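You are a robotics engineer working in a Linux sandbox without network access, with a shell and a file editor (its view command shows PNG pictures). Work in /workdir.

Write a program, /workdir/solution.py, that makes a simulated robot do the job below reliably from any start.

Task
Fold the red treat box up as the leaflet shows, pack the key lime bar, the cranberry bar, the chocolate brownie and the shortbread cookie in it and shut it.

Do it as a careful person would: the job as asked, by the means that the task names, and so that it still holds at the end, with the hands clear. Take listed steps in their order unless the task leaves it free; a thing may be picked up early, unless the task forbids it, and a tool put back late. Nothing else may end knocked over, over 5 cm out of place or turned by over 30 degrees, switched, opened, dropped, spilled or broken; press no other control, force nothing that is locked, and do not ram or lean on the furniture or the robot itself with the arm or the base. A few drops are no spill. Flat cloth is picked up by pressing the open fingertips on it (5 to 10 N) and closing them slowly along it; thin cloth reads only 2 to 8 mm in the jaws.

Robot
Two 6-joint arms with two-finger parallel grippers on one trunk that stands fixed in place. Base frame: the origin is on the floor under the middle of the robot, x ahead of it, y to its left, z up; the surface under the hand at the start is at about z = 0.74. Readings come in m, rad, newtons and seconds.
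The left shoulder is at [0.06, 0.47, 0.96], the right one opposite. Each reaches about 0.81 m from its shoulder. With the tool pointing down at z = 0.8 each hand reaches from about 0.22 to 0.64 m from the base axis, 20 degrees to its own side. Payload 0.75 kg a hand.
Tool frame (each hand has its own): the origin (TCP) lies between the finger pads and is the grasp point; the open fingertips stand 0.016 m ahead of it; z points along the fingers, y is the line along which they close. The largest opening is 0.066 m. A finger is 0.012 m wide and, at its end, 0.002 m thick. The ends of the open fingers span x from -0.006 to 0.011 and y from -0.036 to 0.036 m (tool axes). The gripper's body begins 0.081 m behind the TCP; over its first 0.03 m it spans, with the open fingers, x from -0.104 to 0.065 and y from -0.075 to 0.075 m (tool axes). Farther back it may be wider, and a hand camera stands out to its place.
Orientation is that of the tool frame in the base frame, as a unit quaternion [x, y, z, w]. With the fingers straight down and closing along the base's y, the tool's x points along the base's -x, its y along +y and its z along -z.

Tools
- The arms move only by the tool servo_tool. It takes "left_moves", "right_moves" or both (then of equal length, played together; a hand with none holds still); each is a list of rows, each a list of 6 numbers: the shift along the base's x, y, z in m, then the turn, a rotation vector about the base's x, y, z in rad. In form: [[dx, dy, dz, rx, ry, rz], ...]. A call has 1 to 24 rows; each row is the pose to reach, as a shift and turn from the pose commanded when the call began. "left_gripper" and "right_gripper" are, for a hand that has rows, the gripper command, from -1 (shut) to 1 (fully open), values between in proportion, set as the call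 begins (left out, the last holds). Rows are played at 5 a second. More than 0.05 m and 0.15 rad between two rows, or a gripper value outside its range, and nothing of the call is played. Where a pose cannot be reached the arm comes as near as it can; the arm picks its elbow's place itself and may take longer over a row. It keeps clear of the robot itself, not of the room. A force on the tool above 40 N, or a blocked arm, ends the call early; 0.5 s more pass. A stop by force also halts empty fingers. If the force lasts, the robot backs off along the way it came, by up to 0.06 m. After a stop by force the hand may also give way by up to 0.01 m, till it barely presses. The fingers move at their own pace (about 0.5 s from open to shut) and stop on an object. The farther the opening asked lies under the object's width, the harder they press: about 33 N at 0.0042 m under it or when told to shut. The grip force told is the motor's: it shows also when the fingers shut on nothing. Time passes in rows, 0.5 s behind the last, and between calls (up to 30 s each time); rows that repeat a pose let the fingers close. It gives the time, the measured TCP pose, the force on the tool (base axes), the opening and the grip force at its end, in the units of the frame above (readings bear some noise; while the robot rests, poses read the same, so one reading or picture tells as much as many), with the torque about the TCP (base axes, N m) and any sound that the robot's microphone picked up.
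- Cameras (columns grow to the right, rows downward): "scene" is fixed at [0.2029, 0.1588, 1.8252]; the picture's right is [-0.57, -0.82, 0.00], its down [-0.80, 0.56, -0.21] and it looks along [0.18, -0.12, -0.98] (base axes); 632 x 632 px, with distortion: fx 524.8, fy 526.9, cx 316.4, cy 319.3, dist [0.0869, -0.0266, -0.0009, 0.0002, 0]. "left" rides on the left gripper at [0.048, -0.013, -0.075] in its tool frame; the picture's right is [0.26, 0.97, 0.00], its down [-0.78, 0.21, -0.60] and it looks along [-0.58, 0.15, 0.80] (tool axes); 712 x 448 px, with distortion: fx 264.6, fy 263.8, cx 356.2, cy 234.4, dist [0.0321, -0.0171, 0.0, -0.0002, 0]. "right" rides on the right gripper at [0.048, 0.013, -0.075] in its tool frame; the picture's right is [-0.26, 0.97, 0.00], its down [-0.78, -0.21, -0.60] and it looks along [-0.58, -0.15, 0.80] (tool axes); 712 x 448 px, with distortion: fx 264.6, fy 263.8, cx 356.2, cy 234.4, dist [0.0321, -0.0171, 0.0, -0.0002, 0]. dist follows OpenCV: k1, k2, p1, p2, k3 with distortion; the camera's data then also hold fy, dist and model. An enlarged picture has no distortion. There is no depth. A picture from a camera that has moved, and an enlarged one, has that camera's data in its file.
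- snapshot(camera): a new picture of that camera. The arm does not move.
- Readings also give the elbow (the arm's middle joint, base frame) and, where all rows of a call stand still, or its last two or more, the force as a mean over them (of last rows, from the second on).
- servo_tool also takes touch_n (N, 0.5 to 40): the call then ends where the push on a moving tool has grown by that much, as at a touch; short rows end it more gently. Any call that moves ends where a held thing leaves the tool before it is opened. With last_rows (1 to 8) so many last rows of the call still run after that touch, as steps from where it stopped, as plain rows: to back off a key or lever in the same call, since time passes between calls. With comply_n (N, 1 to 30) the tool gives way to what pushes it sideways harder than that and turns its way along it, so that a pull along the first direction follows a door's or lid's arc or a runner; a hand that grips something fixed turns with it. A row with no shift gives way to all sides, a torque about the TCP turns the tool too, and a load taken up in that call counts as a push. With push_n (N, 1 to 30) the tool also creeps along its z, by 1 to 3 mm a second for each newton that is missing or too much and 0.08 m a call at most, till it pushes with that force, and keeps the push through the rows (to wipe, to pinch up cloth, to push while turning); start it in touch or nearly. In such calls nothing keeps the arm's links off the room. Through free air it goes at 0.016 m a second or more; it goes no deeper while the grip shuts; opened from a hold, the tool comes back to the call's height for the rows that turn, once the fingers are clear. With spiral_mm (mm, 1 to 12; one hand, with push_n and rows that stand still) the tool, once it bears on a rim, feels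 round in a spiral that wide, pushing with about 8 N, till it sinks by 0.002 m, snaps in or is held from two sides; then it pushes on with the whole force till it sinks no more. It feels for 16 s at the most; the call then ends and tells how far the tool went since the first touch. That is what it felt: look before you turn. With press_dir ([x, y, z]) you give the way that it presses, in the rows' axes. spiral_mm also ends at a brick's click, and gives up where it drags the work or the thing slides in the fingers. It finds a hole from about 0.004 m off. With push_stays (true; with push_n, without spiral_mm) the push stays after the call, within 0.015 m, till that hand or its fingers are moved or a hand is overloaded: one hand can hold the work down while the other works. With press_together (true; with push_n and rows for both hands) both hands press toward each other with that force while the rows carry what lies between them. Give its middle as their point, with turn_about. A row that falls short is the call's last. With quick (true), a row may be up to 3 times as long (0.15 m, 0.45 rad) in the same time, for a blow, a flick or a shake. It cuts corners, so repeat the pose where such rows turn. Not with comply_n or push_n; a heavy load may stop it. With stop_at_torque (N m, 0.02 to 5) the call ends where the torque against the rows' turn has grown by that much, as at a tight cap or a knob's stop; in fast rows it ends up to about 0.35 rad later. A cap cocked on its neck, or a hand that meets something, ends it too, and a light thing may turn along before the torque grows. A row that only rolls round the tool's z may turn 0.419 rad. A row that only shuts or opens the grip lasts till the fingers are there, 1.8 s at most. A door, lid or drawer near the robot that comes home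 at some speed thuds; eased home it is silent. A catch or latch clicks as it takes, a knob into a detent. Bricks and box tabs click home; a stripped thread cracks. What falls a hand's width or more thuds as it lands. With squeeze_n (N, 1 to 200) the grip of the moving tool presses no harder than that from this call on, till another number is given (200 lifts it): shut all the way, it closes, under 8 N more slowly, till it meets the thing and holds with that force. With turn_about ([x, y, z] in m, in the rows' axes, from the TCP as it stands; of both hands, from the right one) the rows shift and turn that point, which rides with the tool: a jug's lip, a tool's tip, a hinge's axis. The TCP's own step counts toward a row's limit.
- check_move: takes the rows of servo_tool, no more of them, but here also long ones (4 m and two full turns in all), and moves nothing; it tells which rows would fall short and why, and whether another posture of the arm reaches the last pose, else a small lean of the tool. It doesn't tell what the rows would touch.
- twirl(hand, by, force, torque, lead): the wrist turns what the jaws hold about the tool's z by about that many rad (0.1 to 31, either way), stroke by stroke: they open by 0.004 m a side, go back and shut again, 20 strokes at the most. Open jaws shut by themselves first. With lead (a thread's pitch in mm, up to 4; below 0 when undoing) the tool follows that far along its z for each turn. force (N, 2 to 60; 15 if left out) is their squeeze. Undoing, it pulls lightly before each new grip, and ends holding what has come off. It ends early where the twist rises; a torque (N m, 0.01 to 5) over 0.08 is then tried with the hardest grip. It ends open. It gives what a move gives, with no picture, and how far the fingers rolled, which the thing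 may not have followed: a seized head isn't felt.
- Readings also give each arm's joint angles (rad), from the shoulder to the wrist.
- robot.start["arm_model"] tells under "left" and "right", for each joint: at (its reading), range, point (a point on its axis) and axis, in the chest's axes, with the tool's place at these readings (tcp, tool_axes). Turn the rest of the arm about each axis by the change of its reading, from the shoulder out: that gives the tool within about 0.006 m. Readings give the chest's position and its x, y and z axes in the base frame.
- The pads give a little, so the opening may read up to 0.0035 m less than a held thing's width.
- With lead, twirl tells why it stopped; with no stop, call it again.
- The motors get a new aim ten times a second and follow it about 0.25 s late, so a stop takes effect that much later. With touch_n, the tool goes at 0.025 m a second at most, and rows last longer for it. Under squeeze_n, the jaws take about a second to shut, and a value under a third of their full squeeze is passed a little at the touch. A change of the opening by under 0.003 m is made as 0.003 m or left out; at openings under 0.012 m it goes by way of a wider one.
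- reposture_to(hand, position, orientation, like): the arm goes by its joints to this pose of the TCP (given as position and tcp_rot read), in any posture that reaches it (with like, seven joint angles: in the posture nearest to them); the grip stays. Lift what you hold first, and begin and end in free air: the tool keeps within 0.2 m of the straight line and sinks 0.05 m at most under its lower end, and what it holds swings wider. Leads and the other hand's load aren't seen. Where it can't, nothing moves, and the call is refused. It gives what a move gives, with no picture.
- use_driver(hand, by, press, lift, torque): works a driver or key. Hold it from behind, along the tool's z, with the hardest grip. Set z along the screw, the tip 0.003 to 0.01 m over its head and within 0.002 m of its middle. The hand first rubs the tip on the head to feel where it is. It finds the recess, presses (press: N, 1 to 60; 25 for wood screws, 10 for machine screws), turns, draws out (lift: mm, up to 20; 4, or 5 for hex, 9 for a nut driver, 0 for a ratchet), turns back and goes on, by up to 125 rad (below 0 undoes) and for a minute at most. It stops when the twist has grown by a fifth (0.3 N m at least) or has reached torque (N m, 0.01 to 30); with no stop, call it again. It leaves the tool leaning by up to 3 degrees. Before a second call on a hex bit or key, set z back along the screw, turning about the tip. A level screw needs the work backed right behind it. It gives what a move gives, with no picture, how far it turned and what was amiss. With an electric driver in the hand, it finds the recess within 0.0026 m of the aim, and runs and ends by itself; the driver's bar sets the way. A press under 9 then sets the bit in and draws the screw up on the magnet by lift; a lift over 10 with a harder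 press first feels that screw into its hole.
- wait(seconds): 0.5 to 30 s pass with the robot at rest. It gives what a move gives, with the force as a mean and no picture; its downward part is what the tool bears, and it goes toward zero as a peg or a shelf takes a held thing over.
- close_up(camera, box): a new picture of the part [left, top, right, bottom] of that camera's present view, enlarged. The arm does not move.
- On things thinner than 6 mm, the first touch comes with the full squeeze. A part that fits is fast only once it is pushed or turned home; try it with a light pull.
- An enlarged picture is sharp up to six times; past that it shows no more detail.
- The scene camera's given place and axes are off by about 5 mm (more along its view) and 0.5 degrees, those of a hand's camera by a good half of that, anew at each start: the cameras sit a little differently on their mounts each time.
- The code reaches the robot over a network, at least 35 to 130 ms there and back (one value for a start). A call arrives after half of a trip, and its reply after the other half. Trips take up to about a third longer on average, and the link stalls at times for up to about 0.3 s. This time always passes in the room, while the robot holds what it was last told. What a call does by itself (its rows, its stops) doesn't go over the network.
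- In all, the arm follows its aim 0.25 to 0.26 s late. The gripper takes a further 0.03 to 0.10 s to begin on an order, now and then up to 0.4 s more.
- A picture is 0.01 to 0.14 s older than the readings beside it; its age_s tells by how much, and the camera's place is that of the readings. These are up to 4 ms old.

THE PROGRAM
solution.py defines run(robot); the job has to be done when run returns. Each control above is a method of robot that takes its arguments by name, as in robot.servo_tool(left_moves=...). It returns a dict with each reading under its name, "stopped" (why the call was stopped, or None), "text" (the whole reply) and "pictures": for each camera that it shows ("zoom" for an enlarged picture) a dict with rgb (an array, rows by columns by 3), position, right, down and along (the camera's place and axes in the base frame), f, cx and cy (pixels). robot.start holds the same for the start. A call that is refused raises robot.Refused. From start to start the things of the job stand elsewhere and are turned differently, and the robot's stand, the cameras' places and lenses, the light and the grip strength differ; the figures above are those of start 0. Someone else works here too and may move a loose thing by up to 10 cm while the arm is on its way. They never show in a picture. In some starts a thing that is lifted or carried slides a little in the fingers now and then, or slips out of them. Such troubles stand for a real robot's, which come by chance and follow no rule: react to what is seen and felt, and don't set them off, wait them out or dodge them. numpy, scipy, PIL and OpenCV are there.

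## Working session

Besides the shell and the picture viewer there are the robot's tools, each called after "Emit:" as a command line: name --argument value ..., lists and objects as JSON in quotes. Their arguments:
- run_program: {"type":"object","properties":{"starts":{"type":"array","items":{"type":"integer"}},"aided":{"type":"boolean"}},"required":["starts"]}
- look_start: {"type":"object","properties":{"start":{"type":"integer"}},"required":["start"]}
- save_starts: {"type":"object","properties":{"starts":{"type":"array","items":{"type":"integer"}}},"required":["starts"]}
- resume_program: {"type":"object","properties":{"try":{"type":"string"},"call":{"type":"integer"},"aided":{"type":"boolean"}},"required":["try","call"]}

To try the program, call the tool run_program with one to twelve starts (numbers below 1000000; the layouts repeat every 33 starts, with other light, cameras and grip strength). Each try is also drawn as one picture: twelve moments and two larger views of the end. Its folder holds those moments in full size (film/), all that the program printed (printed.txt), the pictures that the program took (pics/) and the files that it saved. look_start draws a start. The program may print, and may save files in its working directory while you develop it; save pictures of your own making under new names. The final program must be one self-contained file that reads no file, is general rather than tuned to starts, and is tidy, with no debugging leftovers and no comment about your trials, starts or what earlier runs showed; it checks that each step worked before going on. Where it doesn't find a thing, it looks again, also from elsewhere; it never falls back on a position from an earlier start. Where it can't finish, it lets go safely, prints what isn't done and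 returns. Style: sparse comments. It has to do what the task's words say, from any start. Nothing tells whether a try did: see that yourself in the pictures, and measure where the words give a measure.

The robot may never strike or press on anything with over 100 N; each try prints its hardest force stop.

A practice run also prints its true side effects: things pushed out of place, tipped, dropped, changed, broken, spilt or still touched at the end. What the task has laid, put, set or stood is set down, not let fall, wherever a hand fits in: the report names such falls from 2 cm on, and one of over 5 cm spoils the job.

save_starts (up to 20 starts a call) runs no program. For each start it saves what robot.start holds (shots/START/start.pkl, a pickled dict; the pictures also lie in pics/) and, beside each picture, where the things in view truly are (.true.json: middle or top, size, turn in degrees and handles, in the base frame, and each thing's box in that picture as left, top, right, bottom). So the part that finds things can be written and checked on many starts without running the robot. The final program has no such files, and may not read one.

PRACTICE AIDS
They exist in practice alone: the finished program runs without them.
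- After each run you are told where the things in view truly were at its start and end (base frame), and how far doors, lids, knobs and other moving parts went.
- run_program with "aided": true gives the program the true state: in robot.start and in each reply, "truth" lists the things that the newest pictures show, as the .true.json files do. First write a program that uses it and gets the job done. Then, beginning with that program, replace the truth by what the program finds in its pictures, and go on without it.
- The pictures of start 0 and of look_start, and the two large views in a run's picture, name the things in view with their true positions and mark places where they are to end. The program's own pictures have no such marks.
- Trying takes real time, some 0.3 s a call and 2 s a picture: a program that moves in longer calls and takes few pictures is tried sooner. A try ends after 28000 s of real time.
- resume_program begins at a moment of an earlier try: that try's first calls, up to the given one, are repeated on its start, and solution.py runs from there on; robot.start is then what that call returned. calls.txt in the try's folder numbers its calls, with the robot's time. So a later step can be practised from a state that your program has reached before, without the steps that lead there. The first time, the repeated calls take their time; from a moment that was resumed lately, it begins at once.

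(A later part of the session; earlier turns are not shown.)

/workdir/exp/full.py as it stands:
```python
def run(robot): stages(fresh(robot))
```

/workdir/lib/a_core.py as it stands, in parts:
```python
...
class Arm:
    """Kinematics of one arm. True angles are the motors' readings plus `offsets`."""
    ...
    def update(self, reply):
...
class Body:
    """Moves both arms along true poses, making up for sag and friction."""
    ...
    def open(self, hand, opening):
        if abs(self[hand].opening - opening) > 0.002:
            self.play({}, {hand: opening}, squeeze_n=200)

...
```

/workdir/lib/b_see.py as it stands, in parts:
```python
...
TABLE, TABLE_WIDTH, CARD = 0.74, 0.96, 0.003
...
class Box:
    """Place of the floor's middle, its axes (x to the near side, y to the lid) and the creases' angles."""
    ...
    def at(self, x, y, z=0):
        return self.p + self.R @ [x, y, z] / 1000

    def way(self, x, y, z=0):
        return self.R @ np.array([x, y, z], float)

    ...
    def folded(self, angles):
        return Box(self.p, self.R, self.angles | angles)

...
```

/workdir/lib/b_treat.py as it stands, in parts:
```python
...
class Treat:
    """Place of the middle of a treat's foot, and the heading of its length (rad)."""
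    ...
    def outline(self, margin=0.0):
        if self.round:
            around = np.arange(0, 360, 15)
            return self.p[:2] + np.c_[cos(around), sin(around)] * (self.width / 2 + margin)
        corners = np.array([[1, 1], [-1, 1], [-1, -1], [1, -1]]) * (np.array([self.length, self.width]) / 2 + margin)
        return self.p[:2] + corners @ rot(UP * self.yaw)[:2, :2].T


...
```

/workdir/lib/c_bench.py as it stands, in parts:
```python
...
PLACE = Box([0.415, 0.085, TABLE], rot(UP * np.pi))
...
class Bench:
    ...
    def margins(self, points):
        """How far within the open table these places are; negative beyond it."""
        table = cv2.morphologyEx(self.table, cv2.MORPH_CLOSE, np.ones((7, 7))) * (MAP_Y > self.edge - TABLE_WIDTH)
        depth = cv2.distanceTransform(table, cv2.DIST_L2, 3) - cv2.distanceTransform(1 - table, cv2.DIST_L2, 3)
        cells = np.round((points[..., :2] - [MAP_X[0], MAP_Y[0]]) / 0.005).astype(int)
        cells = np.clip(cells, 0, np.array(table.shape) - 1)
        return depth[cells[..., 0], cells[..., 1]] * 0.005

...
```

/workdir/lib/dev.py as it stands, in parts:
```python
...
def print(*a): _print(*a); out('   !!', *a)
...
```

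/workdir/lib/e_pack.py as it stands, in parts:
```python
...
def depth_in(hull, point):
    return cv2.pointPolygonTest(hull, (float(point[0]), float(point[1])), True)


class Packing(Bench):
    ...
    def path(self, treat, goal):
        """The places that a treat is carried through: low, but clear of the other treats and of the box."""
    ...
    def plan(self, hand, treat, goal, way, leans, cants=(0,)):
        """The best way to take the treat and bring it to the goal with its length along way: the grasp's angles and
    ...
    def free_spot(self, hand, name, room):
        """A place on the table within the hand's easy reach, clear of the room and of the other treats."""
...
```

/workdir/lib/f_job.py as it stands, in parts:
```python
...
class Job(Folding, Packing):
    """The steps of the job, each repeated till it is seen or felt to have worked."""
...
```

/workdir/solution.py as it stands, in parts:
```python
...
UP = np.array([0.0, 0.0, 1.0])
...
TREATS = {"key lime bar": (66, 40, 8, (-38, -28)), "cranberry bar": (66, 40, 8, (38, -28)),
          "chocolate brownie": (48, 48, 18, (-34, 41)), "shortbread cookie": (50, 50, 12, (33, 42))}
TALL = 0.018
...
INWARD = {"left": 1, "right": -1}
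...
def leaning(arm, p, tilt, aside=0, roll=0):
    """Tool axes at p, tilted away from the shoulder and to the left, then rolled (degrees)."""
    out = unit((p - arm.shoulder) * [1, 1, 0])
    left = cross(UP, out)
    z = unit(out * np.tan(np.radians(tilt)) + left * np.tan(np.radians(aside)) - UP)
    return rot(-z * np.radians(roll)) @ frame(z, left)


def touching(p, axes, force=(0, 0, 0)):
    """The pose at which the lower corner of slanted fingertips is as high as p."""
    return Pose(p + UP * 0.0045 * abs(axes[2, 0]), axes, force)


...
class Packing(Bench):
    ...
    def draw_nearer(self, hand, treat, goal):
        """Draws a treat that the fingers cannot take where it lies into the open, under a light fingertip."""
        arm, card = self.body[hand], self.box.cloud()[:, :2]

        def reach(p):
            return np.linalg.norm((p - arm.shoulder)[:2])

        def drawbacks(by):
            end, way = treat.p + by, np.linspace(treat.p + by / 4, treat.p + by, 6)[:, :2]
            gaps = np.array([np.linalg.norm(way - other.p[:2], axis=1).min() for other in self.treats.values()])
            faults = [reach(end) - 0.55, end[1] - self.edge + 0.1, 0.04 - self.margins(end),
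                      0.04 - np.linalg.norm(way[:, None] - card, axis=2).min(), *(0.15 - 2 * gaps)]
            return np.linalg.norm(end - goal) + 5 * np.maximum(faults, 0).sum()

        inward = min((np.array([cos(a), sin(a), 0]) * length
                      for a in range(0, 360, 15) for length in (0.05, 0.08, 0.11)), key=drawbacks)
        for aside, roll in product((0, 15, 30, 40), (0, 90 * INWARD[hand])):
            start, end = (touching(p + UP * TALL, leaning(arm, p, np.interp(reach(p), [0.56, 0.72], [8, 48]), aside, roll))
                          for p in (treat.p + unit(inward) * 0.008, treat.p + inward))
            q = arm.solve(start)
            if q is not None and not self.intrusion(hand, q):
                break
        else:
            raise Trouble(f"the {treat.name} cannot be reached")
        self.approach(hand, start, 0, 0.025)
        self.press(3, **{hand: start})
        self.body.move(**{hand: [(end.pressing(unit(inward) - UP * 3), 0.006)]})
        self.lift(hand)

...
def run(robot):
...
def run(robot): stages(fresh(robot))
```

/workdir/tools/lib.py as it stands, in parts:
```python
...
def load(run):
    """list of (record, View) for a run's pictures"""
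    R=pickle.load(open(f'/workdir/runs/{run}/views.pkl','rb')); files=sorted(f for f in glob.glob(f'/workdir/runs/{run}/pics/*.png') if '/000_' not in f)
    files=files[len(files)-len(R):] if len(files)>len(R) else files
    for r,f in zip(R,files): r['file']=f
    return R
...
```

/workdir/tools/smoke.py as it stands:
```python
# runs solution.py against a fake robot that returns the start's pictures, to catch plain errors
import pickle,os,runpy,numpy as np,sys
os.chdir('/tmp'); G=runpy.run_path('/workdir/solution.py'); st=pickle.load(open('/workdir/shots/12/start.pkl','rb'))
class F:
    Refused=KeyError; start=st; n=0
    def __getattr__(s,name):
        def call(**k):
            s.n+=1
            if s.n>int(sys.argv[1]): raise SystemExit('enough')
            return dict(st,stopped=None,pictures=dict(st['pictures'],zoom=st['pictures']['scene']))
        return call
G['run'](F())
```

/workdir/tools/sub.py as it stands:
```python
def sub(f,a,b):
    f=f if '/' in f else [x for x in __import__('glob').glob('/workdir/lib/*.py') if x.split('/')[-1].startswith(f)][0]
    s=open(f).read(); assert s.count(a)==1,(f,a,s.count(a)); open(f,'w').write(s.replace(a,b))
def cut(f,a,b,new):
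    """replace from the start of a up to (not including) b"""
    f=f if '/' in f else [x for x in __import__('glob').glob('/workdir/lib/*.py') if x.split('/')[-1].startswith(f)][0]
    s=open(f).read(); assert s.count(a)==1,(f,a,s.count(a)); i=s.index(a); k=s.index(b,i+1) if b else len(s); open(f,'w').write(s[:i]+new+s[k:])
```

```bash
cd /workdir && cat lib/d_fold.py
```

```text
# ---------------------------------------------------------------- folding

# How a flap is folded: by which hand and with its camera on which side; where along the crease (mm) and with what
# slant it is prised and laid over; where the other hand pins the box; the angle to go to, and the one that stays.
Flap = namedtuple("Flap", "hand camera prise_at prise_lean span fold_at fold_lean pin_at over stays")
FLAPS = {"far side": Flap("left", (0, -1), -64, (0, 8), 0.059, -30, (15, 35), 50, 150, 90),
         "near side": Flap("left", (0, -1), -10, (0, 8), 0.059, -25, (-15, 42), 50, 153, 90),
         "far wing": Flap("right", (0, 1), 235, (0, -12), 0.057, 240, (15, -32), 152, 155, 90),
         "near wing": Flap("right", (0, 1), 235, (0, -8), 0.057, 240, (-15, -42), 152, 160, 90),
         "flap": Flap("right", (1, 0), 0, (0, 0), 0.057, 0, (0, -25), 145, 116, 66)}
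PRISED = 11


class Crease:
    """A crease of a panel that lies on the table, at one place along it."""

    def __init__(self, box, name, along, width=None):
        _, way, distance, outline = PANELS[name]
        self.name, self.out, self.width = name, box.R @ way, width or (outline @ way[:2]).max() - distance
        self.torque = 1.4 * np.ptp(outline @ abs(cross(way, UP))[:2])
        self.origin = box.p + self.out * distance + box.R @ abs(cross(way, UP)) * along / 1000 + UP * CARD

    def at(self, out, up):
        return self.origin + self.out * out + UP * up

    def turn(self, degrees):
        return rot(cross(self.out, UP) * np.radians(degrees))


def bulge(axes, outward, way, rise):
    """How far the finger on the outward side stands out that way from its tip, up to this height over it."""
    back, sense = np.linspace(0, 0.05, 26)[:, None], np.sign(axes[:, 1] @ outward)
    corners = np.vstack([([x, y * sense, 0] + back * [wider, thicker * sense, -1]) @ axes.T
                         for x, wider in ((-0.0045, -0.39), (0.0045, 0.21))
                         for y, thicker in ((0, 0.07), (0.002, 0.41))])
    return (corners[corners[:, 2] < rise] @ way).max()


def on_inner_wall(front, top, inner, down):
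    """Box y and z (mm) of the inner wall's face, this far down from its crease, and the way into that face."""
    a, b, c = np.cumsum([front, top, inner])
    return (np.array([-81.5 - 48.1 * cos(a) - 6.8 * cos(b) - down * cos(c) - 2 * sin(c),
                      1.5 + 48.1 * sin(a) + 6.8 * sin(b) + down * sin(c) - 2 * cos(c)]), np.array([sin(c), cos(c)]))


class Folding(Bench):
    """The moves that fold the box. Creases spring back, so each is bent well past the angle that is to stay."""

    def drag_box(self):
        """Slides the box to its place under both hands' fingertips."""
        box = self.box
        spots = {"left": touching(box.at(0, -25 if box.angles["front"] else -105, 2),
                                  self.tool(-15, 25 if box.angles["front"] else 15, (0, -1))),
                 "right": touching(box.at(0, 150, 2), self.tool(-15, -25, (0, 1)))}
        if box.angles["back"]:
            del spots["right"]
        for hand, pose in spots.items():
            self.approach(hand, pose, 0, 0.07)
        self.press(9, **spots)
        turn, rows = rotvec(PLACE.R @ box.R.T), {}
        count = 2 + int((np.linalg.norm(PLACE.p - box.p) + 0.15 * np.linalg.norm(turn)) / 0.007)
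        for hand, pose in spots.items():
            points = [box.p + (PLACE.p - box.p) * part + rot(turn * part) @ (pose.p - box.p)
                      for part in np.linspace(0, 1, count + 1)]
            way = unit(points[-1] - points[0] + UP * 1e-5)
            # The joints' friction lightens a hand that is drawn in, and weighs down one that reaches out.
            weight = 10 - 3.5 * way @ unit((pose.p - self.body[hand].shoulder) * [1, 1, 0])
            rows[hand] = [Pose(p, pose.R, way * 4.5 - UP * weight) for p in points[1:]]
        self.body.move(**rows)
        self.box = PLACE.folded(box.angles)
        self.lift(*spots)

    def pin(self, hand, y, lean=40):
        """Pins the box to the table with shut fingers."""
        pose = touching(self.box.at(0, y, 1.5), self.tool(0, INWARD[hand] * lean, (0, -INWARD[hand])))
        self.approach(hand, pose, 0, 0.07)
        self.press(22, **{hand: pose})

    def pin_front(self, force):
        """Pins the box by the inner edge of the front wall's top, which also presses that level."""
        pose = Pose(self.box.at(0, -72.5, 51), self.tool(0, 45, (1, 0)))
        self.approach("left", pose, 0)
        self.press(force, left=pose)
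        return pose

    def prise(self, hand, crease, axes, span, tilt, squeeze):
        """Gives a flat flap a first set: one fingertip pins the card behind the crease, the other squeezes the
        flap's edge, and the hand tilts about the first. Tells whether the edge came along."""
        arm = self.body[hand]

        def astride(inner, degrees, opening, force=(0, 0, 0)):
            turn = crease.turn(degrees)
            return Pose(inner + turn @ crease.out * opening / 2, turn @ axes, force)

        start = astride(crease.at(crease.width - span, -0.0005), -2.5, span + 0.007)
        self.approach(hand, start, span + 0.007)
        self.press(21, **{hand: start})
        self.body.grip(hand, span - 0.014, 12, 4)
        inner = arm.actual().p - crease.out * arm.opening / 2
        inner[2] = TABLE + 0.002
        force = -crease.out * 3 - UP * 22
        self.body.move(**{hand: [(astride(inner, a, arm.opening - 0.002, force), 0.006) for a in (-1, 0.5, 2)]})
        # The joints' friction takes a part of the weight, and only a firmly pinned card bears a firm squeeze.
        force -= UP * np.clip(29 - arm.felt[2], 0, 12)
        self.body.move(**{hand: [arm.goal().pressing(force)]})
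        self.body.grip(hand, span - 0.018, squeeze, 3)
        opening = arm.opening
        self.body.move(**{hand: [(astride(inner, a, opening - 0.002, force), 0.006)
                                 for a in np.linspace(2, tilt, 4)[1:]]})
        self.body.wait(2)
        held = arm.opening > span - 0.016
        self.body.move(**{hand: [(astride(inner, a, opening - 0.001, -UP * 18), 0.008)
                                 for a in (tilt, tilt * 0.7, tilt * 0.4)]})
        self.body.open(hand, span + 0.007)
        self.lift(hand)
        return held

    def hook(self, hand, crease, axes, gap, push=3):
        """Sets one open finger under a raised flap's edge. Gives the hand's pose for each angle of the flap."""
        upright = np.degrees(np.arctan2(-axes[2, 2], -axes[:, 2] @ crease.out))
        outer = axes[:, 1] * np.sign(axes[:, 1] @ crease.out) * 0.033

        def pose(angle, pull=0, squeeze=0, depth=0.009):
            radial, onward = crease.turn(angle) @ crease.out, crease.turn(angle) @ UP
            edge = crease.at(0, -CARD / 2) + radial * crease.width - onward * CARD / 2
            tip = edge - crease.turn(max(angle, upright)) @ crease.out * depth
            return touching(tip - outer, axes, onward * pull - radial * squeeze)

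        start = pose(gap).shifted(crease.out * 0.011)
        self.approach(hand, start, 0.066, 0.07)
        self.body.move(**{hand: [start.shifted(UP * 0.015), (start, 0.005), (pose(gap, 0, push), 0.004)]})
        return pose

    def overfold(self, hand, crease, axes, angle):
        """Lays a prised flap over to this angle, keeps it there till the crease has set, and lets it back."""
        arm, pose = self.body[hand], self.hook(hand, crease, axes, PRISED)
        force = pull = crease.torque / (crease.width - 0.005)
        self.body.move(**{hand: [(pose(a, pull * min(a / 40, 1), np.interp(a, [40, 80], [4, 0])), 0.008)
                                 for a in np.linspace(18, angle - 6, 18)]})
        while force < 19:
            lag = (pose(angle).p - arm.actual().p) @ crease.turn(angle) @ UP + 0.0015
            if lag < 0.001:
                break
            force += min(lag * 700, 4)
            self.body.move(**{hand: [pose(angle - 3, force)]})
        self.body.wait(7)
        self.body.move(**{hand: [(pose(a, pull * max(a - 95, 0) / 70), 0.012)
                                 for a in np.linspace(angle, angle / 2, 8)[1:]]})
        self.lift(hand)

    def fold_ear(self, hand, side, end, now, angle):
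        """Comes down astride an ear and sweeps it in, pushing low down so that its side wall stays upright."""
        axes, opening = self.tool(0, -end * 40, (0, end)), 0.044
        outward = self.box.way(side, 0)

        def spot(degrees):
            return self.box.at(side * (87 - 42 * sin(degrees)), end * (78 + 42 * cos(degrees)), 14)

        def pose(degrees, push=0):
            onward = self.box.way(-side * cos(degrees), -end * sin(degrees))
            tip = spot(degrees) - onward * (bulge(axes, outward, onward, 0.031) + CARD / 2)
            return Pose(tip - outward * opening / 2, axes, onward * push)

        starts = (Pose(spot(a), axes) for a in np.arange(now - 5, 25, 6))
        start = next((s for s in starts if self.body[hand].solve(s.shifted(outward * 0.003)) is not None), pose(30))
        self.approach(hand, start, opening, 0.07)
        first = np.clip(now, -10, 40)
        sweep = np.linspace(first, angle, 2 + int((angle - first) / 12))
        self.body.move(**{hand: [start.shifted(UP * 0.035), (start, 0.01), *[(pose(a, 1.5), 0.009) for a in sweep]]})
        self.body.wait(6)
        self.body.move(**{hand: [(pose(a), 0.012) for a in np.linspace(angle, 55, 8)[1:]]})
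        self.lift(hand)

    def square_sides(self):
        """Nudges each side wall in till its ears rest on the floor; raised ears would prop the front wall's top."""
        def pose(side, x, push=0):
            return Pose(self.box.at(side * (x - 22), -15, 38), self.tool(0, 35, (0, -1)), self.box.way(-side * push, 0))

        for side in SIDES:
            self.approach("left", pose(side, 113), 0.044, 0.04)
            self.body.move(left=[pose(side, 113), (pose(side, 88, 4), 0.005)])
            self.body.wait(2)
            self.body.move(left=[(pose(side, 108), 0.007), pose(side, 108).shifted(UP * 0.04)])

    def astride_front(self, spot, finger, lean, opening=66, force=(0, 0)):
        """The left hand's pose with its outer (-1) or its inner (1) fingertip at this box y and z."""
        y, z = np.array(spot) - finger * opening / 2 * np.array([cos(lean), sin(lean)])
        return Pose(self.box.at(0, y, z), self.tool(0, lean, (1, 0)), self.box.way(0, *force))

    def raise_front(self):
        """Swings the front wall up against the ears."""
        pose = self.hook("left", Crease(self.box, "front", 0, 0.0998), self.tool(0, 38, (1, 0)), 5, 6)
        self.body.move(left=[(pose(a, np.interp(a, [0, 20, 90], [0, 2.5, 3]), np.interp(a, [9, 20, 50], [5, 2, 0]),
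                                   np.interp(a, [10, 40], [0.009, 0.014])), 0.012) for a in np.linspace(9, 94, 18)])
        self.body.wait(3)
        self.body.move(left=[(pose(a), 0.02) for a in np.linspace(85, 35, 6)])
        self.lift("left")

    def crease_top(self):
        """Bends the front wall's top strip down over the ears. The fingertip draws the inner wall taut as it pushes;
        otherwise the inner wall's crease would give instead."""
        def pushing(front, top, down, push):
            spot, into = on_inner_wall(front, top, 14, down)
            return self.astride_front(spot, -1, 30, force=into * push), 0.008

        start = self.astride_front((-175, 50), -1, 30)
        self.approach("left", start, 0.066)
        self.body.move(left=[start, *[pushing(front, 4, 30, 1.5) for front in (45, 58, 70)],
                             pushing(82, 8, 25, 2), pushing(82, 8, 10, 2), pushing(84, 8, 12, 3)])
        self.body.move(left=[pushing(91, *step) for step in ((12, 14, 6), (32, 17, 8), (52, 20, 9))])
        self.body.move(left=[pushing(91, top, down, 9) for top, down in ((72, 23), (88, 25), (100, 26))])
        self.body.wait(5)
        self.body.move(left=[pushing(front, top, 26, 0) for front, top in ((88, 80), (75, 62), (55, 48), (45, 40))])
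        self.lift("left", height=0.04)

    def roll_front(self):
        """One finger rolls the inner wall down over the ears while the other backs the front wall, till they pinch."""
        def pushing(front, top, inner, down, push):
            spot, into = on_inner_wall(front, top, inner, down)
            return self.astride_front(spot, 1, 5, force=into * push)

        if self.box.angles["inner"] < 45:
            opening, way = 66, [pushing(*step) for step in (
                (42, 50, 5, 28, 0), (65, 62, 5, 30, 2), (85, 70, 8, 32, 4), (91, 90, 10, 34, 6), (91, 94, 25, 37, 6),
                (91, 94, 38, 39, 6))]
        else:
            # An inner wall that has been rolled before lies on the ears till the front wall is upright.
            opening, way = 45, [self.astride_front((y, z), -1, lean, 45, (push, 0)) for y, z, lean, push in (
                (-135, 22, 45, 0), (-108, 30, 45, 1), (-96, 38, 42, 2), (-83, 41, 40, 3), (-83, 32, 22, 3),
                (-83, 17, 5, 3))]
        self.approach("left", way[0], opening / 1000, 0.04)
        self.body.move(left=[way[0], *[(pose, 0.008) for pose in way[1:]]])
        self.box.angles |= {"front": 51, "top": 55, "inner": 65}
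        for inner in (38, 50, 62):
            spot, into = on_inner_wall(90, 94, inner, 39)
            opening = spot[0] + 83
            pose = self.astride_front(spot, 1, 5, opening, (0, into[1] * 5))
            self.body.move({"left": opening / 1000}, left=[(pose, 0.006)])
        rows = self.body.trace("left", [(self.astride_front((-83, 13), -1, 5, 9), 0.002)])
        self.body.play({"left": rows}, {"left": 0}, squeeze_n=200)
        self.body.wait(2)

    def seat_tabs(self):
        """Rocks the pinching hand, so that its inner finger draws the inner wall down till the tabs click."""
        for lean in (0, -5, -10, -14, 0, 12, 20, 10, 0, -6, -12, -17, 5, 22, 5, -8, -18):
            self.body.move(left=[(self.astride_front((-83, 13), -1, lean, 9, (0, -4)), 0.002)])
            if self.body.clicks >= 2 and lean < -10:
                break
        self.body.move(left=[self.body["left"].goal().pressing((0, 0, 0))])
        self.body.open("left", 0.066)
        self.lift("left", height=0.09)

    def lift_lid(self):
        """Takes the lid by a wing and lifts it, so that the back wall's crease sets."""
        def pose(degrees, pull=0):
            spot = self.box.at(76, 81.5 + 135 * cos(degrees) - 22 * sin(degrees),
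                               135 * sin(degrees) + 22 * cos(degrees))
            return Pose(spot, self.tool(-5, np.interp(degrees, [0, 60], [-18, -2]), (0, -1)),
                        self.box.way(0, -sin(degrees), cos(degrees)) * pull)

        self.approach("right", pose(0), 0.03, 0.06)
        self.body.move(right=[(pose(0), 0.012)])
        self.body.grip("right", 0, 10)
        self.body.move(right=[(pose(a, 2), 0.012) for a in np.linspace(5, 58, 11)])
        self.body.wait(3)
        self.body.move(right=[(pose(a), 0.015) for a in np.linspace(52, 32, 5)])
        self.body.open("right", 0.03)
        self.lift("right", height=0.09)
        self.rest("right")

    def behind_lid(self, back, lid, push=0, forward=0):
        """The pose of the right fingertips on the lid's outside."""
        both, out = back + lid, np.interp(back, [60, 85], [135, 100])
        spot = self.box.at(0, 81.5 + 48 * cos(back) + out * cos(both) + 2 * sin(both),
                           1.5 + 48 * sin(back) + out * sin(both) - 2 * cos(both))
        into, axes = self.box.way(0, -sin(both), cos(both)), self.tool(0, -52, (0, 1))
        return Pose(spot - into * 0.0045 * abs(axes[:, 0] @ into), axes, into * push + self.box.way(0, -forward))

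    def push_back_up(self, angle):
        """Pushes the back wall up to this angle from behind the lid."""
        now = min(self.box.angles["back"], 50)
        start = self.behind_lid(now - 10, 0)
        self.approach("right", start.shifted(self.box.way(0, 0.05)), 0, 0.06)
        self.body.move(right=[start.shifted(self.box.way(0, 0.05)), start,
                              *[(self.behind_lid(a, 5, 1.5), 0.018) for a in np.linspace(now - 3, angle, 11)]])

    def raise_back(self):
        self.push_back_up(93)
        self.body.wait(5)
        self.body.move(right=[*[(self.behind_lid(a, 0), 0.025) for a in np.linspace(85, 40, 6)],
                              self.behind_lid(40, 0).shifted(self.box.way(0, 0.06))])

    def on_flap(self, gape, flap, push=0, close=0, lean=None):
        """The left hand's pose astride the lid's front corner, one fingertip on the flap and one on the lid, with
        the lid this far from shut; push is toward the hinge."""
        along, shut = np.array([cos(gape), -sin(gape)]), np.array([-sin(gape), -cos(gape)])
        spot = [81, 49.5] - along * (153.2 + 19 * cos(flap) + 2 * sin(flap)) + shut * (19 * sin(flap) - 2 * cos(flap))
        return self.astride_front(spot, -1, lean or 40 - gape, 32, along * push + shut * close)

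    def swing_lid(self):
        """Brings the lid forward, while the other hand pins the front wall."""
        pin = self.pin_front(14)
        self.push_back_up(91)
        self.body.move(right=[(self.behind_lid(91, a, 2.5, 1), 0.014) for a in (18, 30, 42, 54)])
        self.body.move(left=[pin, pin.shifted(self.box.way(0, -0.04, 0.035))])

    def tuck_flap(self):
        """One hand backs the box while the other bends the flap in and lowers it behind the front wall."""
        first = self.on_flap(37, 65, lean=45)
        self.body.move({"left": 0.032}, left=[
            first.shifted(self.box.way(0, -0.045, 0.025)), first.shifted(self.box.way(0, -0.006, 0.012)),
            (first, 0.005), (self.on_flap(33, 70, 1, 1.2, 45), 0.005)])
        stop = Pose(self.box.at(0, 84.5, 41), self.body["right"].goal().R)
        self.body.move(right=[self.behind_lid(88, 35), stop.shifted(self.box.way(0, 0.023, 0.05)),
                              stop.shifted(self.box.way(0, 0.015)), (stop.shifted(self.box.way(0, 0.003)), 0.004)])
        for force in (8, 11, 14):
            self.body.move(left=[(self.on_flap(32, 70, 1, 1.2), 0.005)])
            steps = np.repeat([(31, 80, 0.5), (28, 92, 0.75), (24, 102, 1), (20, 106, 1), (16, 106, 1), (13, 106, 1),
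                               (10, 106, 1), (10, 106, 1), (10, 100, 0.5), (10, 96, 0), (10, 92, 0)], 2, 0)
            steps[:, 2] *= force
            self.body.move(left=[(self.on_flap(gape, flap, push, 0.8), 0.1) for gape, flap, push in steps],
                           right=[(stop.pressing(self.box.way(0, -push * cos(gape))), 0.1) for gape, _, push in steps])
            # A flap that has stayed outside the front wall keeps the hand back.
            if force == 14 or (self.body["left"].goal().p - self.body["left"].actual().p) @ self.box.way(0, 1) < 0.005:
                break
            self.body.move(left=[(self.on_flap(gape, 65, 0, 0.8), 0.008) for gape in (12, 22, 32)])
        self.body.move(left=[(self.astride_front((y, 74), 1, lean, 32, (0, -1.5)), 0.008)
                             for y, lean in ((-47, 25), (-50, 0))])
        self.press_lid()
        self.body.move(right=[stop.shifted(self.box.way(0, 0.03, 0.01))])
        self.lift("left")
        self.body.move(right=[stop.shifted(self.box.way(0, 0.08, 0.08))])

    def press_lid(self):
        """Presses the lid flush: one fingertip is on it, and the other lands on the front wall."""
        for force in (3, 6, 9, 13):
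            self.body.move(left=[(self.astride_front((-77, 51), -1, 0, 32, (0, -force)), 0.005)])
            if self.box.local(self.body["left"].actual().p)[2] < 52.5:
                break
        self.body.wait(5)
```

```bash
cd /workdir && cat > /tmp/c6.py <<'EOF'
import sys; sys.path.insert(0,'/workdir/tools')
from lib import *
import glob
for r in sorted(glob.glob('/workdir/runs/061_*')+glob.glob('/workdir/runs/059_*')):
    fs=sorted([f for f in glob.glob(r+'/ck_*.pkl') if f.split('ck_')[1][0].isdigit()],key=lambda f:int(f.split('ck_')[1][:-4]))
    d=pickle.load(open(fs[0],'rb'))
    j=Job.__new__(Job); j.__dict__.update(d['extra']); j.blind=[]; j.box=Box(*d['box'][1:]); j.treats={t[1]:Treat(*t[1:]) for t in d['treats']}; j.table=d['table']
    j.body=b=Body.__new__(Body); b.arms={}
    for h,v in d['arms'].items(): a=b.arms[h]=Arm.__new__(Arm); a.__dict__.update(v)
    room=j.room(); n='shortbread cookie'; t=j.treats[n]
    inway=any(depth_in(room,p)>0 for p in t.outline())
    g=j.free_spot('right',n,room); way=g-b['right'].shoulder
    pl=j.plan('right',t,g,way,(0,10,20,30,40,45),(0,8,-8,14,-14)) if inway else '-'
    j.box=PLACE.folded({'near side':90,'far side':90,'front':90,'top':90,'inner':90,'back':45,'near wing':90,'far wing':90,'flap':66,'near front ear':90,'far front ear':90,'near back ear':90,'far back ear':90})
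    t2=Treat(n,g) if inway else t; j.treats[n]=t2
    p2=j.plan('right',t2,j.box.at(*TREATS[n][3],3),j.box.way(0,-1),(0,8,15,22))
    print(r[-11:], 'right edge %.3f'%(j.edge-0.96), t.p[:2].round(3), inway, '->', g[:2].round(3), 'room %.3f margin %.3f'%(-depth_in(room,g), j.margins(g)), pl and pl[0], p2 and p2[0])
EOF
python3 /tmp/c6.py
```

```text
/059_start0 right edge -0.475 [ 0.351 -0.412] False -> [ 0.35 -0.41] room 0.125 margin 0.062 - (330, 22, 0)
059_start11 right edge -0.480 [ 0.479 -0.407] False -> [ 0.48 -0.41] room 0.125 margin 0.067 - (330, 15, 0)
059_start12 right edge -0.470 [ 0.588 -0.333] False -> [ 0.59 -0.33] room 0.104 margin 0.103 - (90, 8, 0)
059_start13 right edge -0.365 [ 0.401 -0.266] True -> [ 0.53 -0.31] room 0.053 margin 0.053 (30, 0, 0) (90, 8, 0)
059_start15 right edge -0.475 [ 0.465 -0.337] False -> [ 0.46 -0.34] room 0.055 margin 0.129 - (90, 15, 0)
059_start16 right edge -0.475 [ 0.594 -0.221] True -> [ 0.57 -0.28] room 0.052 margin 0.186 (90, 0, 0) (90, 8, 0)
059_start18 right edge -0.375 [ 0.475 -0.241] True -> [ 0.51 -0.32] room 0.049 margin 0.053 (30, 0, 0) (330, 15, 0)
/059_start3 right edge -0.375 [ 0.402 -0.289] True -> [ 0.51 -0.32] room 0.049 margin 0.053 (30, 0, 0) (330, 15, 0)
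/059_start6 right edge -0.425 [ 0.566 -0.237] True -> [ 0.57 -0.28] room 0.052 margin 0.129 (30, 0, 0) (90, 15, 0)
/059_start8 right edge -0.475 [ 0.373 -0.366] False -> [ 0.37 -0.37] room 0.085 margin 0.100 - (90, 8, 0)
061_start34 right edge -0.475 [ 0.55  -0.316] False -> [ 0.55 -0.32] room 0.072 margin 0.148 - (90, 15, 0)
061_start35 right edge -0.465 [ 0.557 -0.221] True -> [ 0.57 -0.28] room 0.052 margin 0.131 (30, 0, 0) (90, 8, 0)
061_start37 right edge -0.480 [ 0.331 -0.37 ] False -> [ 0.33 -0.37] room 0.089 margin 0.062 - (90, 15, 0)
061_start38 right edge -0.480 [ 0.506 -0.329] False -> [ 0.51 -0.33] room 0.057 margin 0.132 - (90, 15, 0)
061_start40 right edge -0.375 [ 0.438 -0.26 ] True -> [ 0.51 -0.32] room 0.049 margin 0.053 (30, 0, 0) (330, 15, 0)
061_start42 right edge -0.480 [ 0.459 -0.267] True -> [ 0.46 -0.34] room 0.055 margin 0.134 (30, 0, 0) (90, 15, 0)
061_start43 right edge -0.475 [ 0.595 -0.367] False -> [ 0.59 -0.37] room 0.136 margin 0.100 - (90, 15, 0)
061_start44 right edge -0.480 [ 0.478 -0.409] False -> [ 0.48 -0.41] room 0.125 margin 0.067 - (330, 15, 0)
061_start47 right edge -0.525 [ 0.494 -0.266] True -> [ 0.51 -0.32] room 0.049 margin 0.167 (30, 0, 0) (90, 15, 0)
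061_start50 right edge -0.480 [ 0.39  -0.341] False -> [ 0.39 -0.34] room 0.055 margin 0.119 - (90, 15, 0)
```

```bash
cd /workdir && ./mk exp/full.py && python3 tools/smoke.py 30; ./mk && grep -n "truth\|pickle\|open(\"" solution.py | head; python3 tools/smoke.py 30; wc -l solution.py; awk 'length>120' solution.py | wc -l
```

```text
1242:        self.body.open("left", 0.066)
1259:        self.body.open("right", 0.03)
1769 solution.py
1
enough
enough
```

```bash
cd /workdir && awk 'length>120' solution.py && python3 - <<'EOF'
import sys; sys.path.insert(0,'tools')
from sub import *
import subprocess
print(subprocess.run("grep -n 'between = Box' -A2 lib/e_pack.py",shell=True,capture_output=True,text=True).stdout)
EOF
```

```text
            start, end = (touching(p + UP * TALL, leaning(arm, p, np.interp(reach(p), [0.56, 0.72], [8, 48]), aside, roll))
174:        between = Box((self.box.p + PLACE.p) / 2, rot(rotvec(PLACE.R @ self.box.R.T) / 2) @ self.box.R, self.box.angles)
175-        points = np.vstack([[PLACE.at(*corner) for corner in ROOM], *self.box.slabs(), *between.slabs()])
176-        return cv2.convexHull(points[:, :2].astype(np.float32))
```

```bash
cd /workdir && python3 - <<'EOF'
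import sys; sys.path.insert(0,'tools')
from sub import *
sub('e_','''        for aside, roll in product((0, 15, 30, 40), (0, 90 * INWARD[hand])):
            start, end = (touching(p + UP * TALL, leaning(arm, p, np.interp(reach(p), [0.56, 0.72], [8, 48]), aside, roll))
''','''        for slant in product((0, 15, 30, 40), (0, 90 * INWARD[hand])):
            start, end = (touching(p + UP * TALL, leaning(arm, p, np.interp(reach(p), [0.56, 0.72], [8, 48]), *slant))
''')
EOF
./mk && python3 tools/smoke.py 30; awk 'length>120' solution.py | wc -l; cp solution.py old/solution_062.py
```

```text
0enough
```

Emit:
run_program --starts '[20,21,22,23,24,25,26,27,28,29]'

```text
start 20: the program ran to its end; ended at 1045 s after 555 calls; force stops 0; side effects: none; picture: runs/062_start20/film.png
truly, at the start (base frame, m): red treat box middle [0.416, 0.151, 0.741], turned 174.0 degrees; key lime bar middle [0.747, 0.373, 0.749], turned -113.0 degrees; red treat box inside top [0.416, 0.149, 0.743], turned 174.0 degrees; cranberry bar middle [0.344, 0.405, 0.749], turned 119.0 degrees; chocolate brownie middle [0.636, 0.335, 0.749], turned 142.0 degrees; shortbread cookie middle [0.462, -0.278, 0.749], turned -145.0 degrees; red treat box right lid wing middle [0.294, -0.047, 0.741], turned to 0.0 degrees (shut 90.0, open 0.0); red treat box right back ear middle [0.295, 0.058, 0.741], turned to 0.0 degrees (shut 90.0, open 0.0); red treat box lid middle [0.394, -0.054, 0.741], turned to 0.0 degrees (shut 90.0, open 0.0); red treat box right front ear middle [0.318, 0.27, 0.741], turned to -0.0 degrees (shut 90.0, open 0.0); red treat box inner wall middle [0.434, 0.31, 0.741], turned to 0.0 degrees (shut 90.0, open 0.0); red treat box wall top middle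 [0.431, 0.283, 0.741], turned to -0.0 degrees (shut 90.0, open 0.0); red treat box back wall middle [0.405, 0.046, 0.741], turned to -0.0 degrees (shut 90.0, open 0.0); red treat box front wall middle [0.428, 0.256, 0.741], turned to -0.0 degrees (shut 90.0, open 0.0); red treat box lid flap middle [0.384, -0.15, 0.741], turned to 0.0 degrees (shut 90.0, open 0.0); red treat box right side middle [0.306, 0.163, 0.741], turned to 0.0 degrees (shut 90.0, open 0.0)
truly, at the end (base frame, m): red treat box middle [0.409, 0.095, 0.741], turned 180.0 degrees; key lime bar middle [0.444, 0.121, 0.752], turned 90.0 degrees; red treat box inside top [0.409, 0.094, 0.743], turned 180.0 degrees; cranberry bar middle [0.368, 0.12, 0.752], turned 90.0 degrees; chocolate brownie middle [0.439, 0.05, 0.752], turned 89.0 degrees; shortbread cookie middle [0.373, 0.05, 0.752], turned -144.0 degrees; red treat box wall top middle [0.409, 0.174, 0.789], turned to 94.2 degrees (shut 90.0, open 0.0); red treat box front wall middle [0.409, 0.177, 0.766], turned to 89.4 degrees (shut 90.0, open 0.0); red treat box inner wall middle [0.409, 0.17, 0.765], turned to 84.9 degrees (shut 90.0, open 0.0); red treat box lid flap middle [0.409, 0.166, 0.769], turned to 86.7 degrees (shut 90.0, open 0.0); red treat box right front ear middle [0.351, 0.174, 0.766], turned to 89.6 degrees (shut 90.0, open 0.0); red treat box left front ear middle [0.465, 0.174, 0.765], turned to 89.6 degrees (shut 90.0, open 0.0); red treat box lid middle [0.409, 0.088, 0.789], turned to 92.9 degrees (shut 90.0, open 0.0); flashlight battery middle [0.546, 0.58, 0.889], turned -90.0 degrees; red treat box right lid wing middle [0.326, 0.091, 0.77], turned to 87.8 degrees (shut 90.0, open 0.0); red treat box right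 side middle [0.322, 0.095, 0.766], turned to 89.7 degrees (shut 90.0, open 0.0)
truly, parts that move: red treat box right lid wing turns from 90 (shut) to 0 (open) degrees: 0 at the start, 0 to 161.3 on the way, 87.8 at the end; red treat box right back ear turns from 90 (shut) to 0 (open) degrees: 0 at the start, -50.8 to 157.6 on the way, 90.3 at the end; red treat box lid turns from 90 (shut) to 0 (open) degrees: 0 at the start, -1.2 to 92.9 on the way, 92.9 at the end; red treat box right front ear turns from 90 (shut) to 0 (open) degrees: -0 at the start, -50.9 to 149.6 on the way, 89.6 at the end; red treat box inner wall turns from 90 (shut) to 0 (open) degrees: 0 at the start, 0 to 105.1 on the way, 84.9 at the end; red treat box wall top turns from 90 (shut) to 0 (open) degrees: -0 at the start, -3.9 to 98.6 on the way, 94.2 at the end; red treat box back wall turns from 90 (shut) to 0 (open) degrees: -0 at the start, -1.1 to 90.6 on the way, 87.5 at the end; red treat box front wall turns from 90 (shut) to 0 (open) degrees: -0 at the start, -1.9 to 90.6 on the way, 89.4 at the end
The box is folded, packed and shut.

start 21: the program ran to its end; ended at 1010 s after 525 calls; force stops 0; side effects: none; picture: runs/062_start21/film.png
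truly, at the start (base frame, m): red treat box middle [0.445, 0.084, 0.741], turned -171.0 degrees; key lime bar middle [0.472, 0.388, 0.749], turned -11.0 degrees; red treat box inside top [0.445, 0.082, 0.743], turned -171.0 degrees; cranberry bar middle [0.586, 0.421, 0.749], turned -168.0 degrees; chocolate brownie middle [0.705, 0.269, 0.749], turned -99.0 degrees; shortbread cookie middle [0.501, -0.311, 0.749], turned -157.0 degrees; red treat box right back ear middle [0.351, -0.036, 0.741], turned to 0.0 degrees (shut 90.0, open 0.0); red treat box inner wall middle [0.421, 0.242, 0.741], turned to 0.0 degrees (shut 90.0, open 0.0); red treat box right lid wing middle [0.376, -0.138, 0.741], turned to 0.0 degrees (shut 90.0, open 0.0); red treat box wall top middle [0.425, 0.216, 0.741], turned to -0.0 degrees (shut 90.0, open 0.0); red treat box back wall middle [0.46, -0.021, 0.741], turned to -0.0 degrees (shut 90.0, open 0.0); red treat box front wall middle [0.429, 0.189, 0.741], turned to -0.0 degrees (shut 90.0, open 0.0); red treat box right side middle [0.335, 0.068, 0.741], turned to 0.0 degrees (shut 90.0, open 0.0); red treat box right front ear middle [0.319, 0.174, 0.741], turned to -0.0 degrees (shut 90.0, open 0.0); red treat box lid middle [0.475, -0.12, 0.741], turned to 0.0 degrees (shut 90.0, open 0.0); red treat box left front ear middle [0.538, 0.207, 0.741], turned to -0.0 degrees (shut 90.0, open 0.0)
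truly, at the end (base frame, m): red treat box middle [0.419, 0.091, 0.741], turned -177.0 degrees; key lime bar middle [0.454, 0.118, 0.752], turned -88.0 degrees; red treat box inside top [0.419, 0.09, 0.743], turned -177.0 degrees; cranberry bar middle [0.377, 0.121, 0.752], turned -88.0 degrees; chocolate brownie middle [0.454, 0.053, 0.752], turned -90.0 degrees; shortbread cookie middle [0.386, 0.048, 0.752], turned -153.0 degrees; red treat box wall top middle [0.416, 0.17, 0.789], turned to 94.0 degrees (shut 90.0, open 0.0); red treat box front wall middle [0.415, 0.173, 0.766], turned to 89.4 degrees (shut 90.0, open 0.0); red treat box inner wall middle [0.416, 0.166, 0.765], turned to 85.1 degrees (shut 90.0, open 0.0); red treat box lid flap middle [0.416, 0.162, 0.769], turned to 86.6 degrees (shut 90.0, open 0.0); red treat box right front ear middle [0.358, 0.167, 0.766], turned to 89.6 degrees (shut 90.0, open 0.0); red treat box left front ear middle [0.472, 0.172, 0.765], turned to 89.6 degrees (shut 90.0, open 0.0); red treat box lid middle [0.42, 0.084, 0.789], turned to 93.0 degrees (shut 90.0, open 0.0); red treat box right lid wing middle [0.337, 0.083, 0.77], turned to 87.8 degrees (shut 90.0, open 0.0); red treat box right side middle [0.333, 0.087, 0.766], turned to 89.8 degrees (shut 90.0, open 0.0); red treat box left lid wing middle [0.5, 0.091, 0.77], turned to 93.7 degrees (shut 90.0, open 0.0)
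truly, parts that move: red treat box right back ear turns from 90 (shut) to 0 (open) degrees: 0 at the start, -66.1 to 159.6 on the way, 89.4 at the end; red treat box inner wall turns from 90 (shut) to 0 (open) degrees: 0 at the start, 0 to 109.2 on the way, 85.1 at the end; red treat box right lid wing turns from 90 (shut) to 0 (open) degrees: 0 at the start, 0 to 159.3 on the way, 87.8 at the end; red treat box wall top turns from 90 (shut) to 0 (open) degrees: -0 at the start, -3.5 to 99 on the way, 94 at the end; red treat box back wall turns from 90 (shut) to 0 (open) degrees: -0 at the start, -1 to 90.5 on the way, 87.4 at the end; red treat box front wall turns from 90 (shut) to 0 (open) degrees: -0 at the start, -1.7 to 90.8 on the way, 89.4 at the end; red treat box right side turns from 90 (shut) to 0 (open) degrees: 0 at the start, 0 to 157 on the way, 89.8 at the end; red treat box right front ear turns from 90 (shut) to 0 (open) degrees: -0 at the start, -66.2 to 147.2 on the way, 89.6 at the end
The box is folded, packed and shut.

start 22: the program ran to its end; ended at 926 s after 502 calls; force stops 0; side effects: none; picture: runs/062_start22/film.png
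truly, at the start (base frame, m): red treat box middle [0.42, 0.052, 0.741], turned 159.0 degrees; key lime bar middle [0.337, 0.341, 0.749], turned 49.0 degrees; red treat box inside top [0.419, 0.05, 0.743], turned 159.0 degrees; cranberry bar middle [0.617, 0.373, 0.749], turned -34.0 degrees; chocolate brownie middle [0.497, 0.425, 0.749], turned 105.0 degrees; shortbread cookie middle [0.379, -0.378, 0.749], turned 162.0 degrees; red treat box right back ear middle [0.279, -0.007, 0.741], turned to 0.0 degrees (shut 90.0, open 0.0); red treat box right lid wing middle [0.251, -0.108, 0.741], turned to 0.0 degrees (shut 90.0, open 0.0); red treat box back wall middle [0.382, -0.047, 0.741], turned to -0.0 degrees (shut 90.0, open 0.0); red treat box lid middle [0.346, -0.141, 0.741], turned to 0.0 degrees (shut 90.0, open 0.0); red treat box right side middle [0.317, 0.091, 0.741], turned to 0.0 degrees (shut 90.0, open 0.0); red treat box lid flap middle [0.312, -0.231, 0.741], turned to 0.0 degrees (shut 90.0, open 0.0); red treat box left lid wing middle [0.439, -0.18, 0.741], turned to 0.0 degrees (shut 90.0, open 0.0); red treat box inner wall middle [0.477, 0.201, 0.741], turned to 0.0 degrees (shut 90.0, open 0.0); red treat box left back ear middle [0.485, -0.086, 0.741], turned to 0.0 degrees (shut 90.0, open 0.0); red treat box wall top middle [0.468, 0.176, 0.741], turned to -0.0 degrees (shut 90.0, open 0.0)
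truly, at the end (base frame, m): red treat box middle [0.426, 0.097, 0.741], turned -178.0 degrees; key lime bar middle [0.457, 0.128, 0.752], turned 92.0 degrees; red treat box inside top [0.426, 0.095, 0.743], turned -178.0 degrees; cranberry bar middle [0.383, 0.121, 0.752], turned -88.0 degrees; chocolate brownie middle [0.458, 0.057, 0.752], turned 87.0 degrees; shortbread cookie middle [0.391, 0.055, 0.752], turned -78.0 degrees; red treat box wall top middle [0.423, 0.175, 0.789], turned to 94.2 degrees (shut 90.0, open 0.0); red treat box front wall middle [0.423, 0.179, 0.766], turned to 89.4 degrees (shut 90.0, open 0.0); red treat box lid flap middle [0.424, 0.167, 0.77], turned to 87.0 degrees (shut 90.0, open 0.0); red treat box inner wall middle [0.423, 0.172, 0.765], turned to 84.9 degrees (shut 90.0, open 0.0); red treat box right front ear middle [0.366, 0.173, 0.766], turned to 89.6 degrees (shut 90.0, open 0.0); red treat box left front ear middle [0.481, 0.177, 0.766], turned to 89.6 degrees (shut 90.0, open 0.0); red treat box lid middle [0.426, 0.09, 0.79], turned to 92.5 degrees (shut 90.0, open 0.0); red treat box right lid wing middle [0.343, 0.09, 0.771], turned to 87.8 degrees (shut 90.0, open 0.0); red treat box right side middle [0.339, 0.094, 0.766], turned to 89.7 degrees (shut 90.0, open 0.0); red treat box left lid wing middle [0.507, 0.096, 0.771], turned to 94.2 degrees (shut 90.0, open 0.0)
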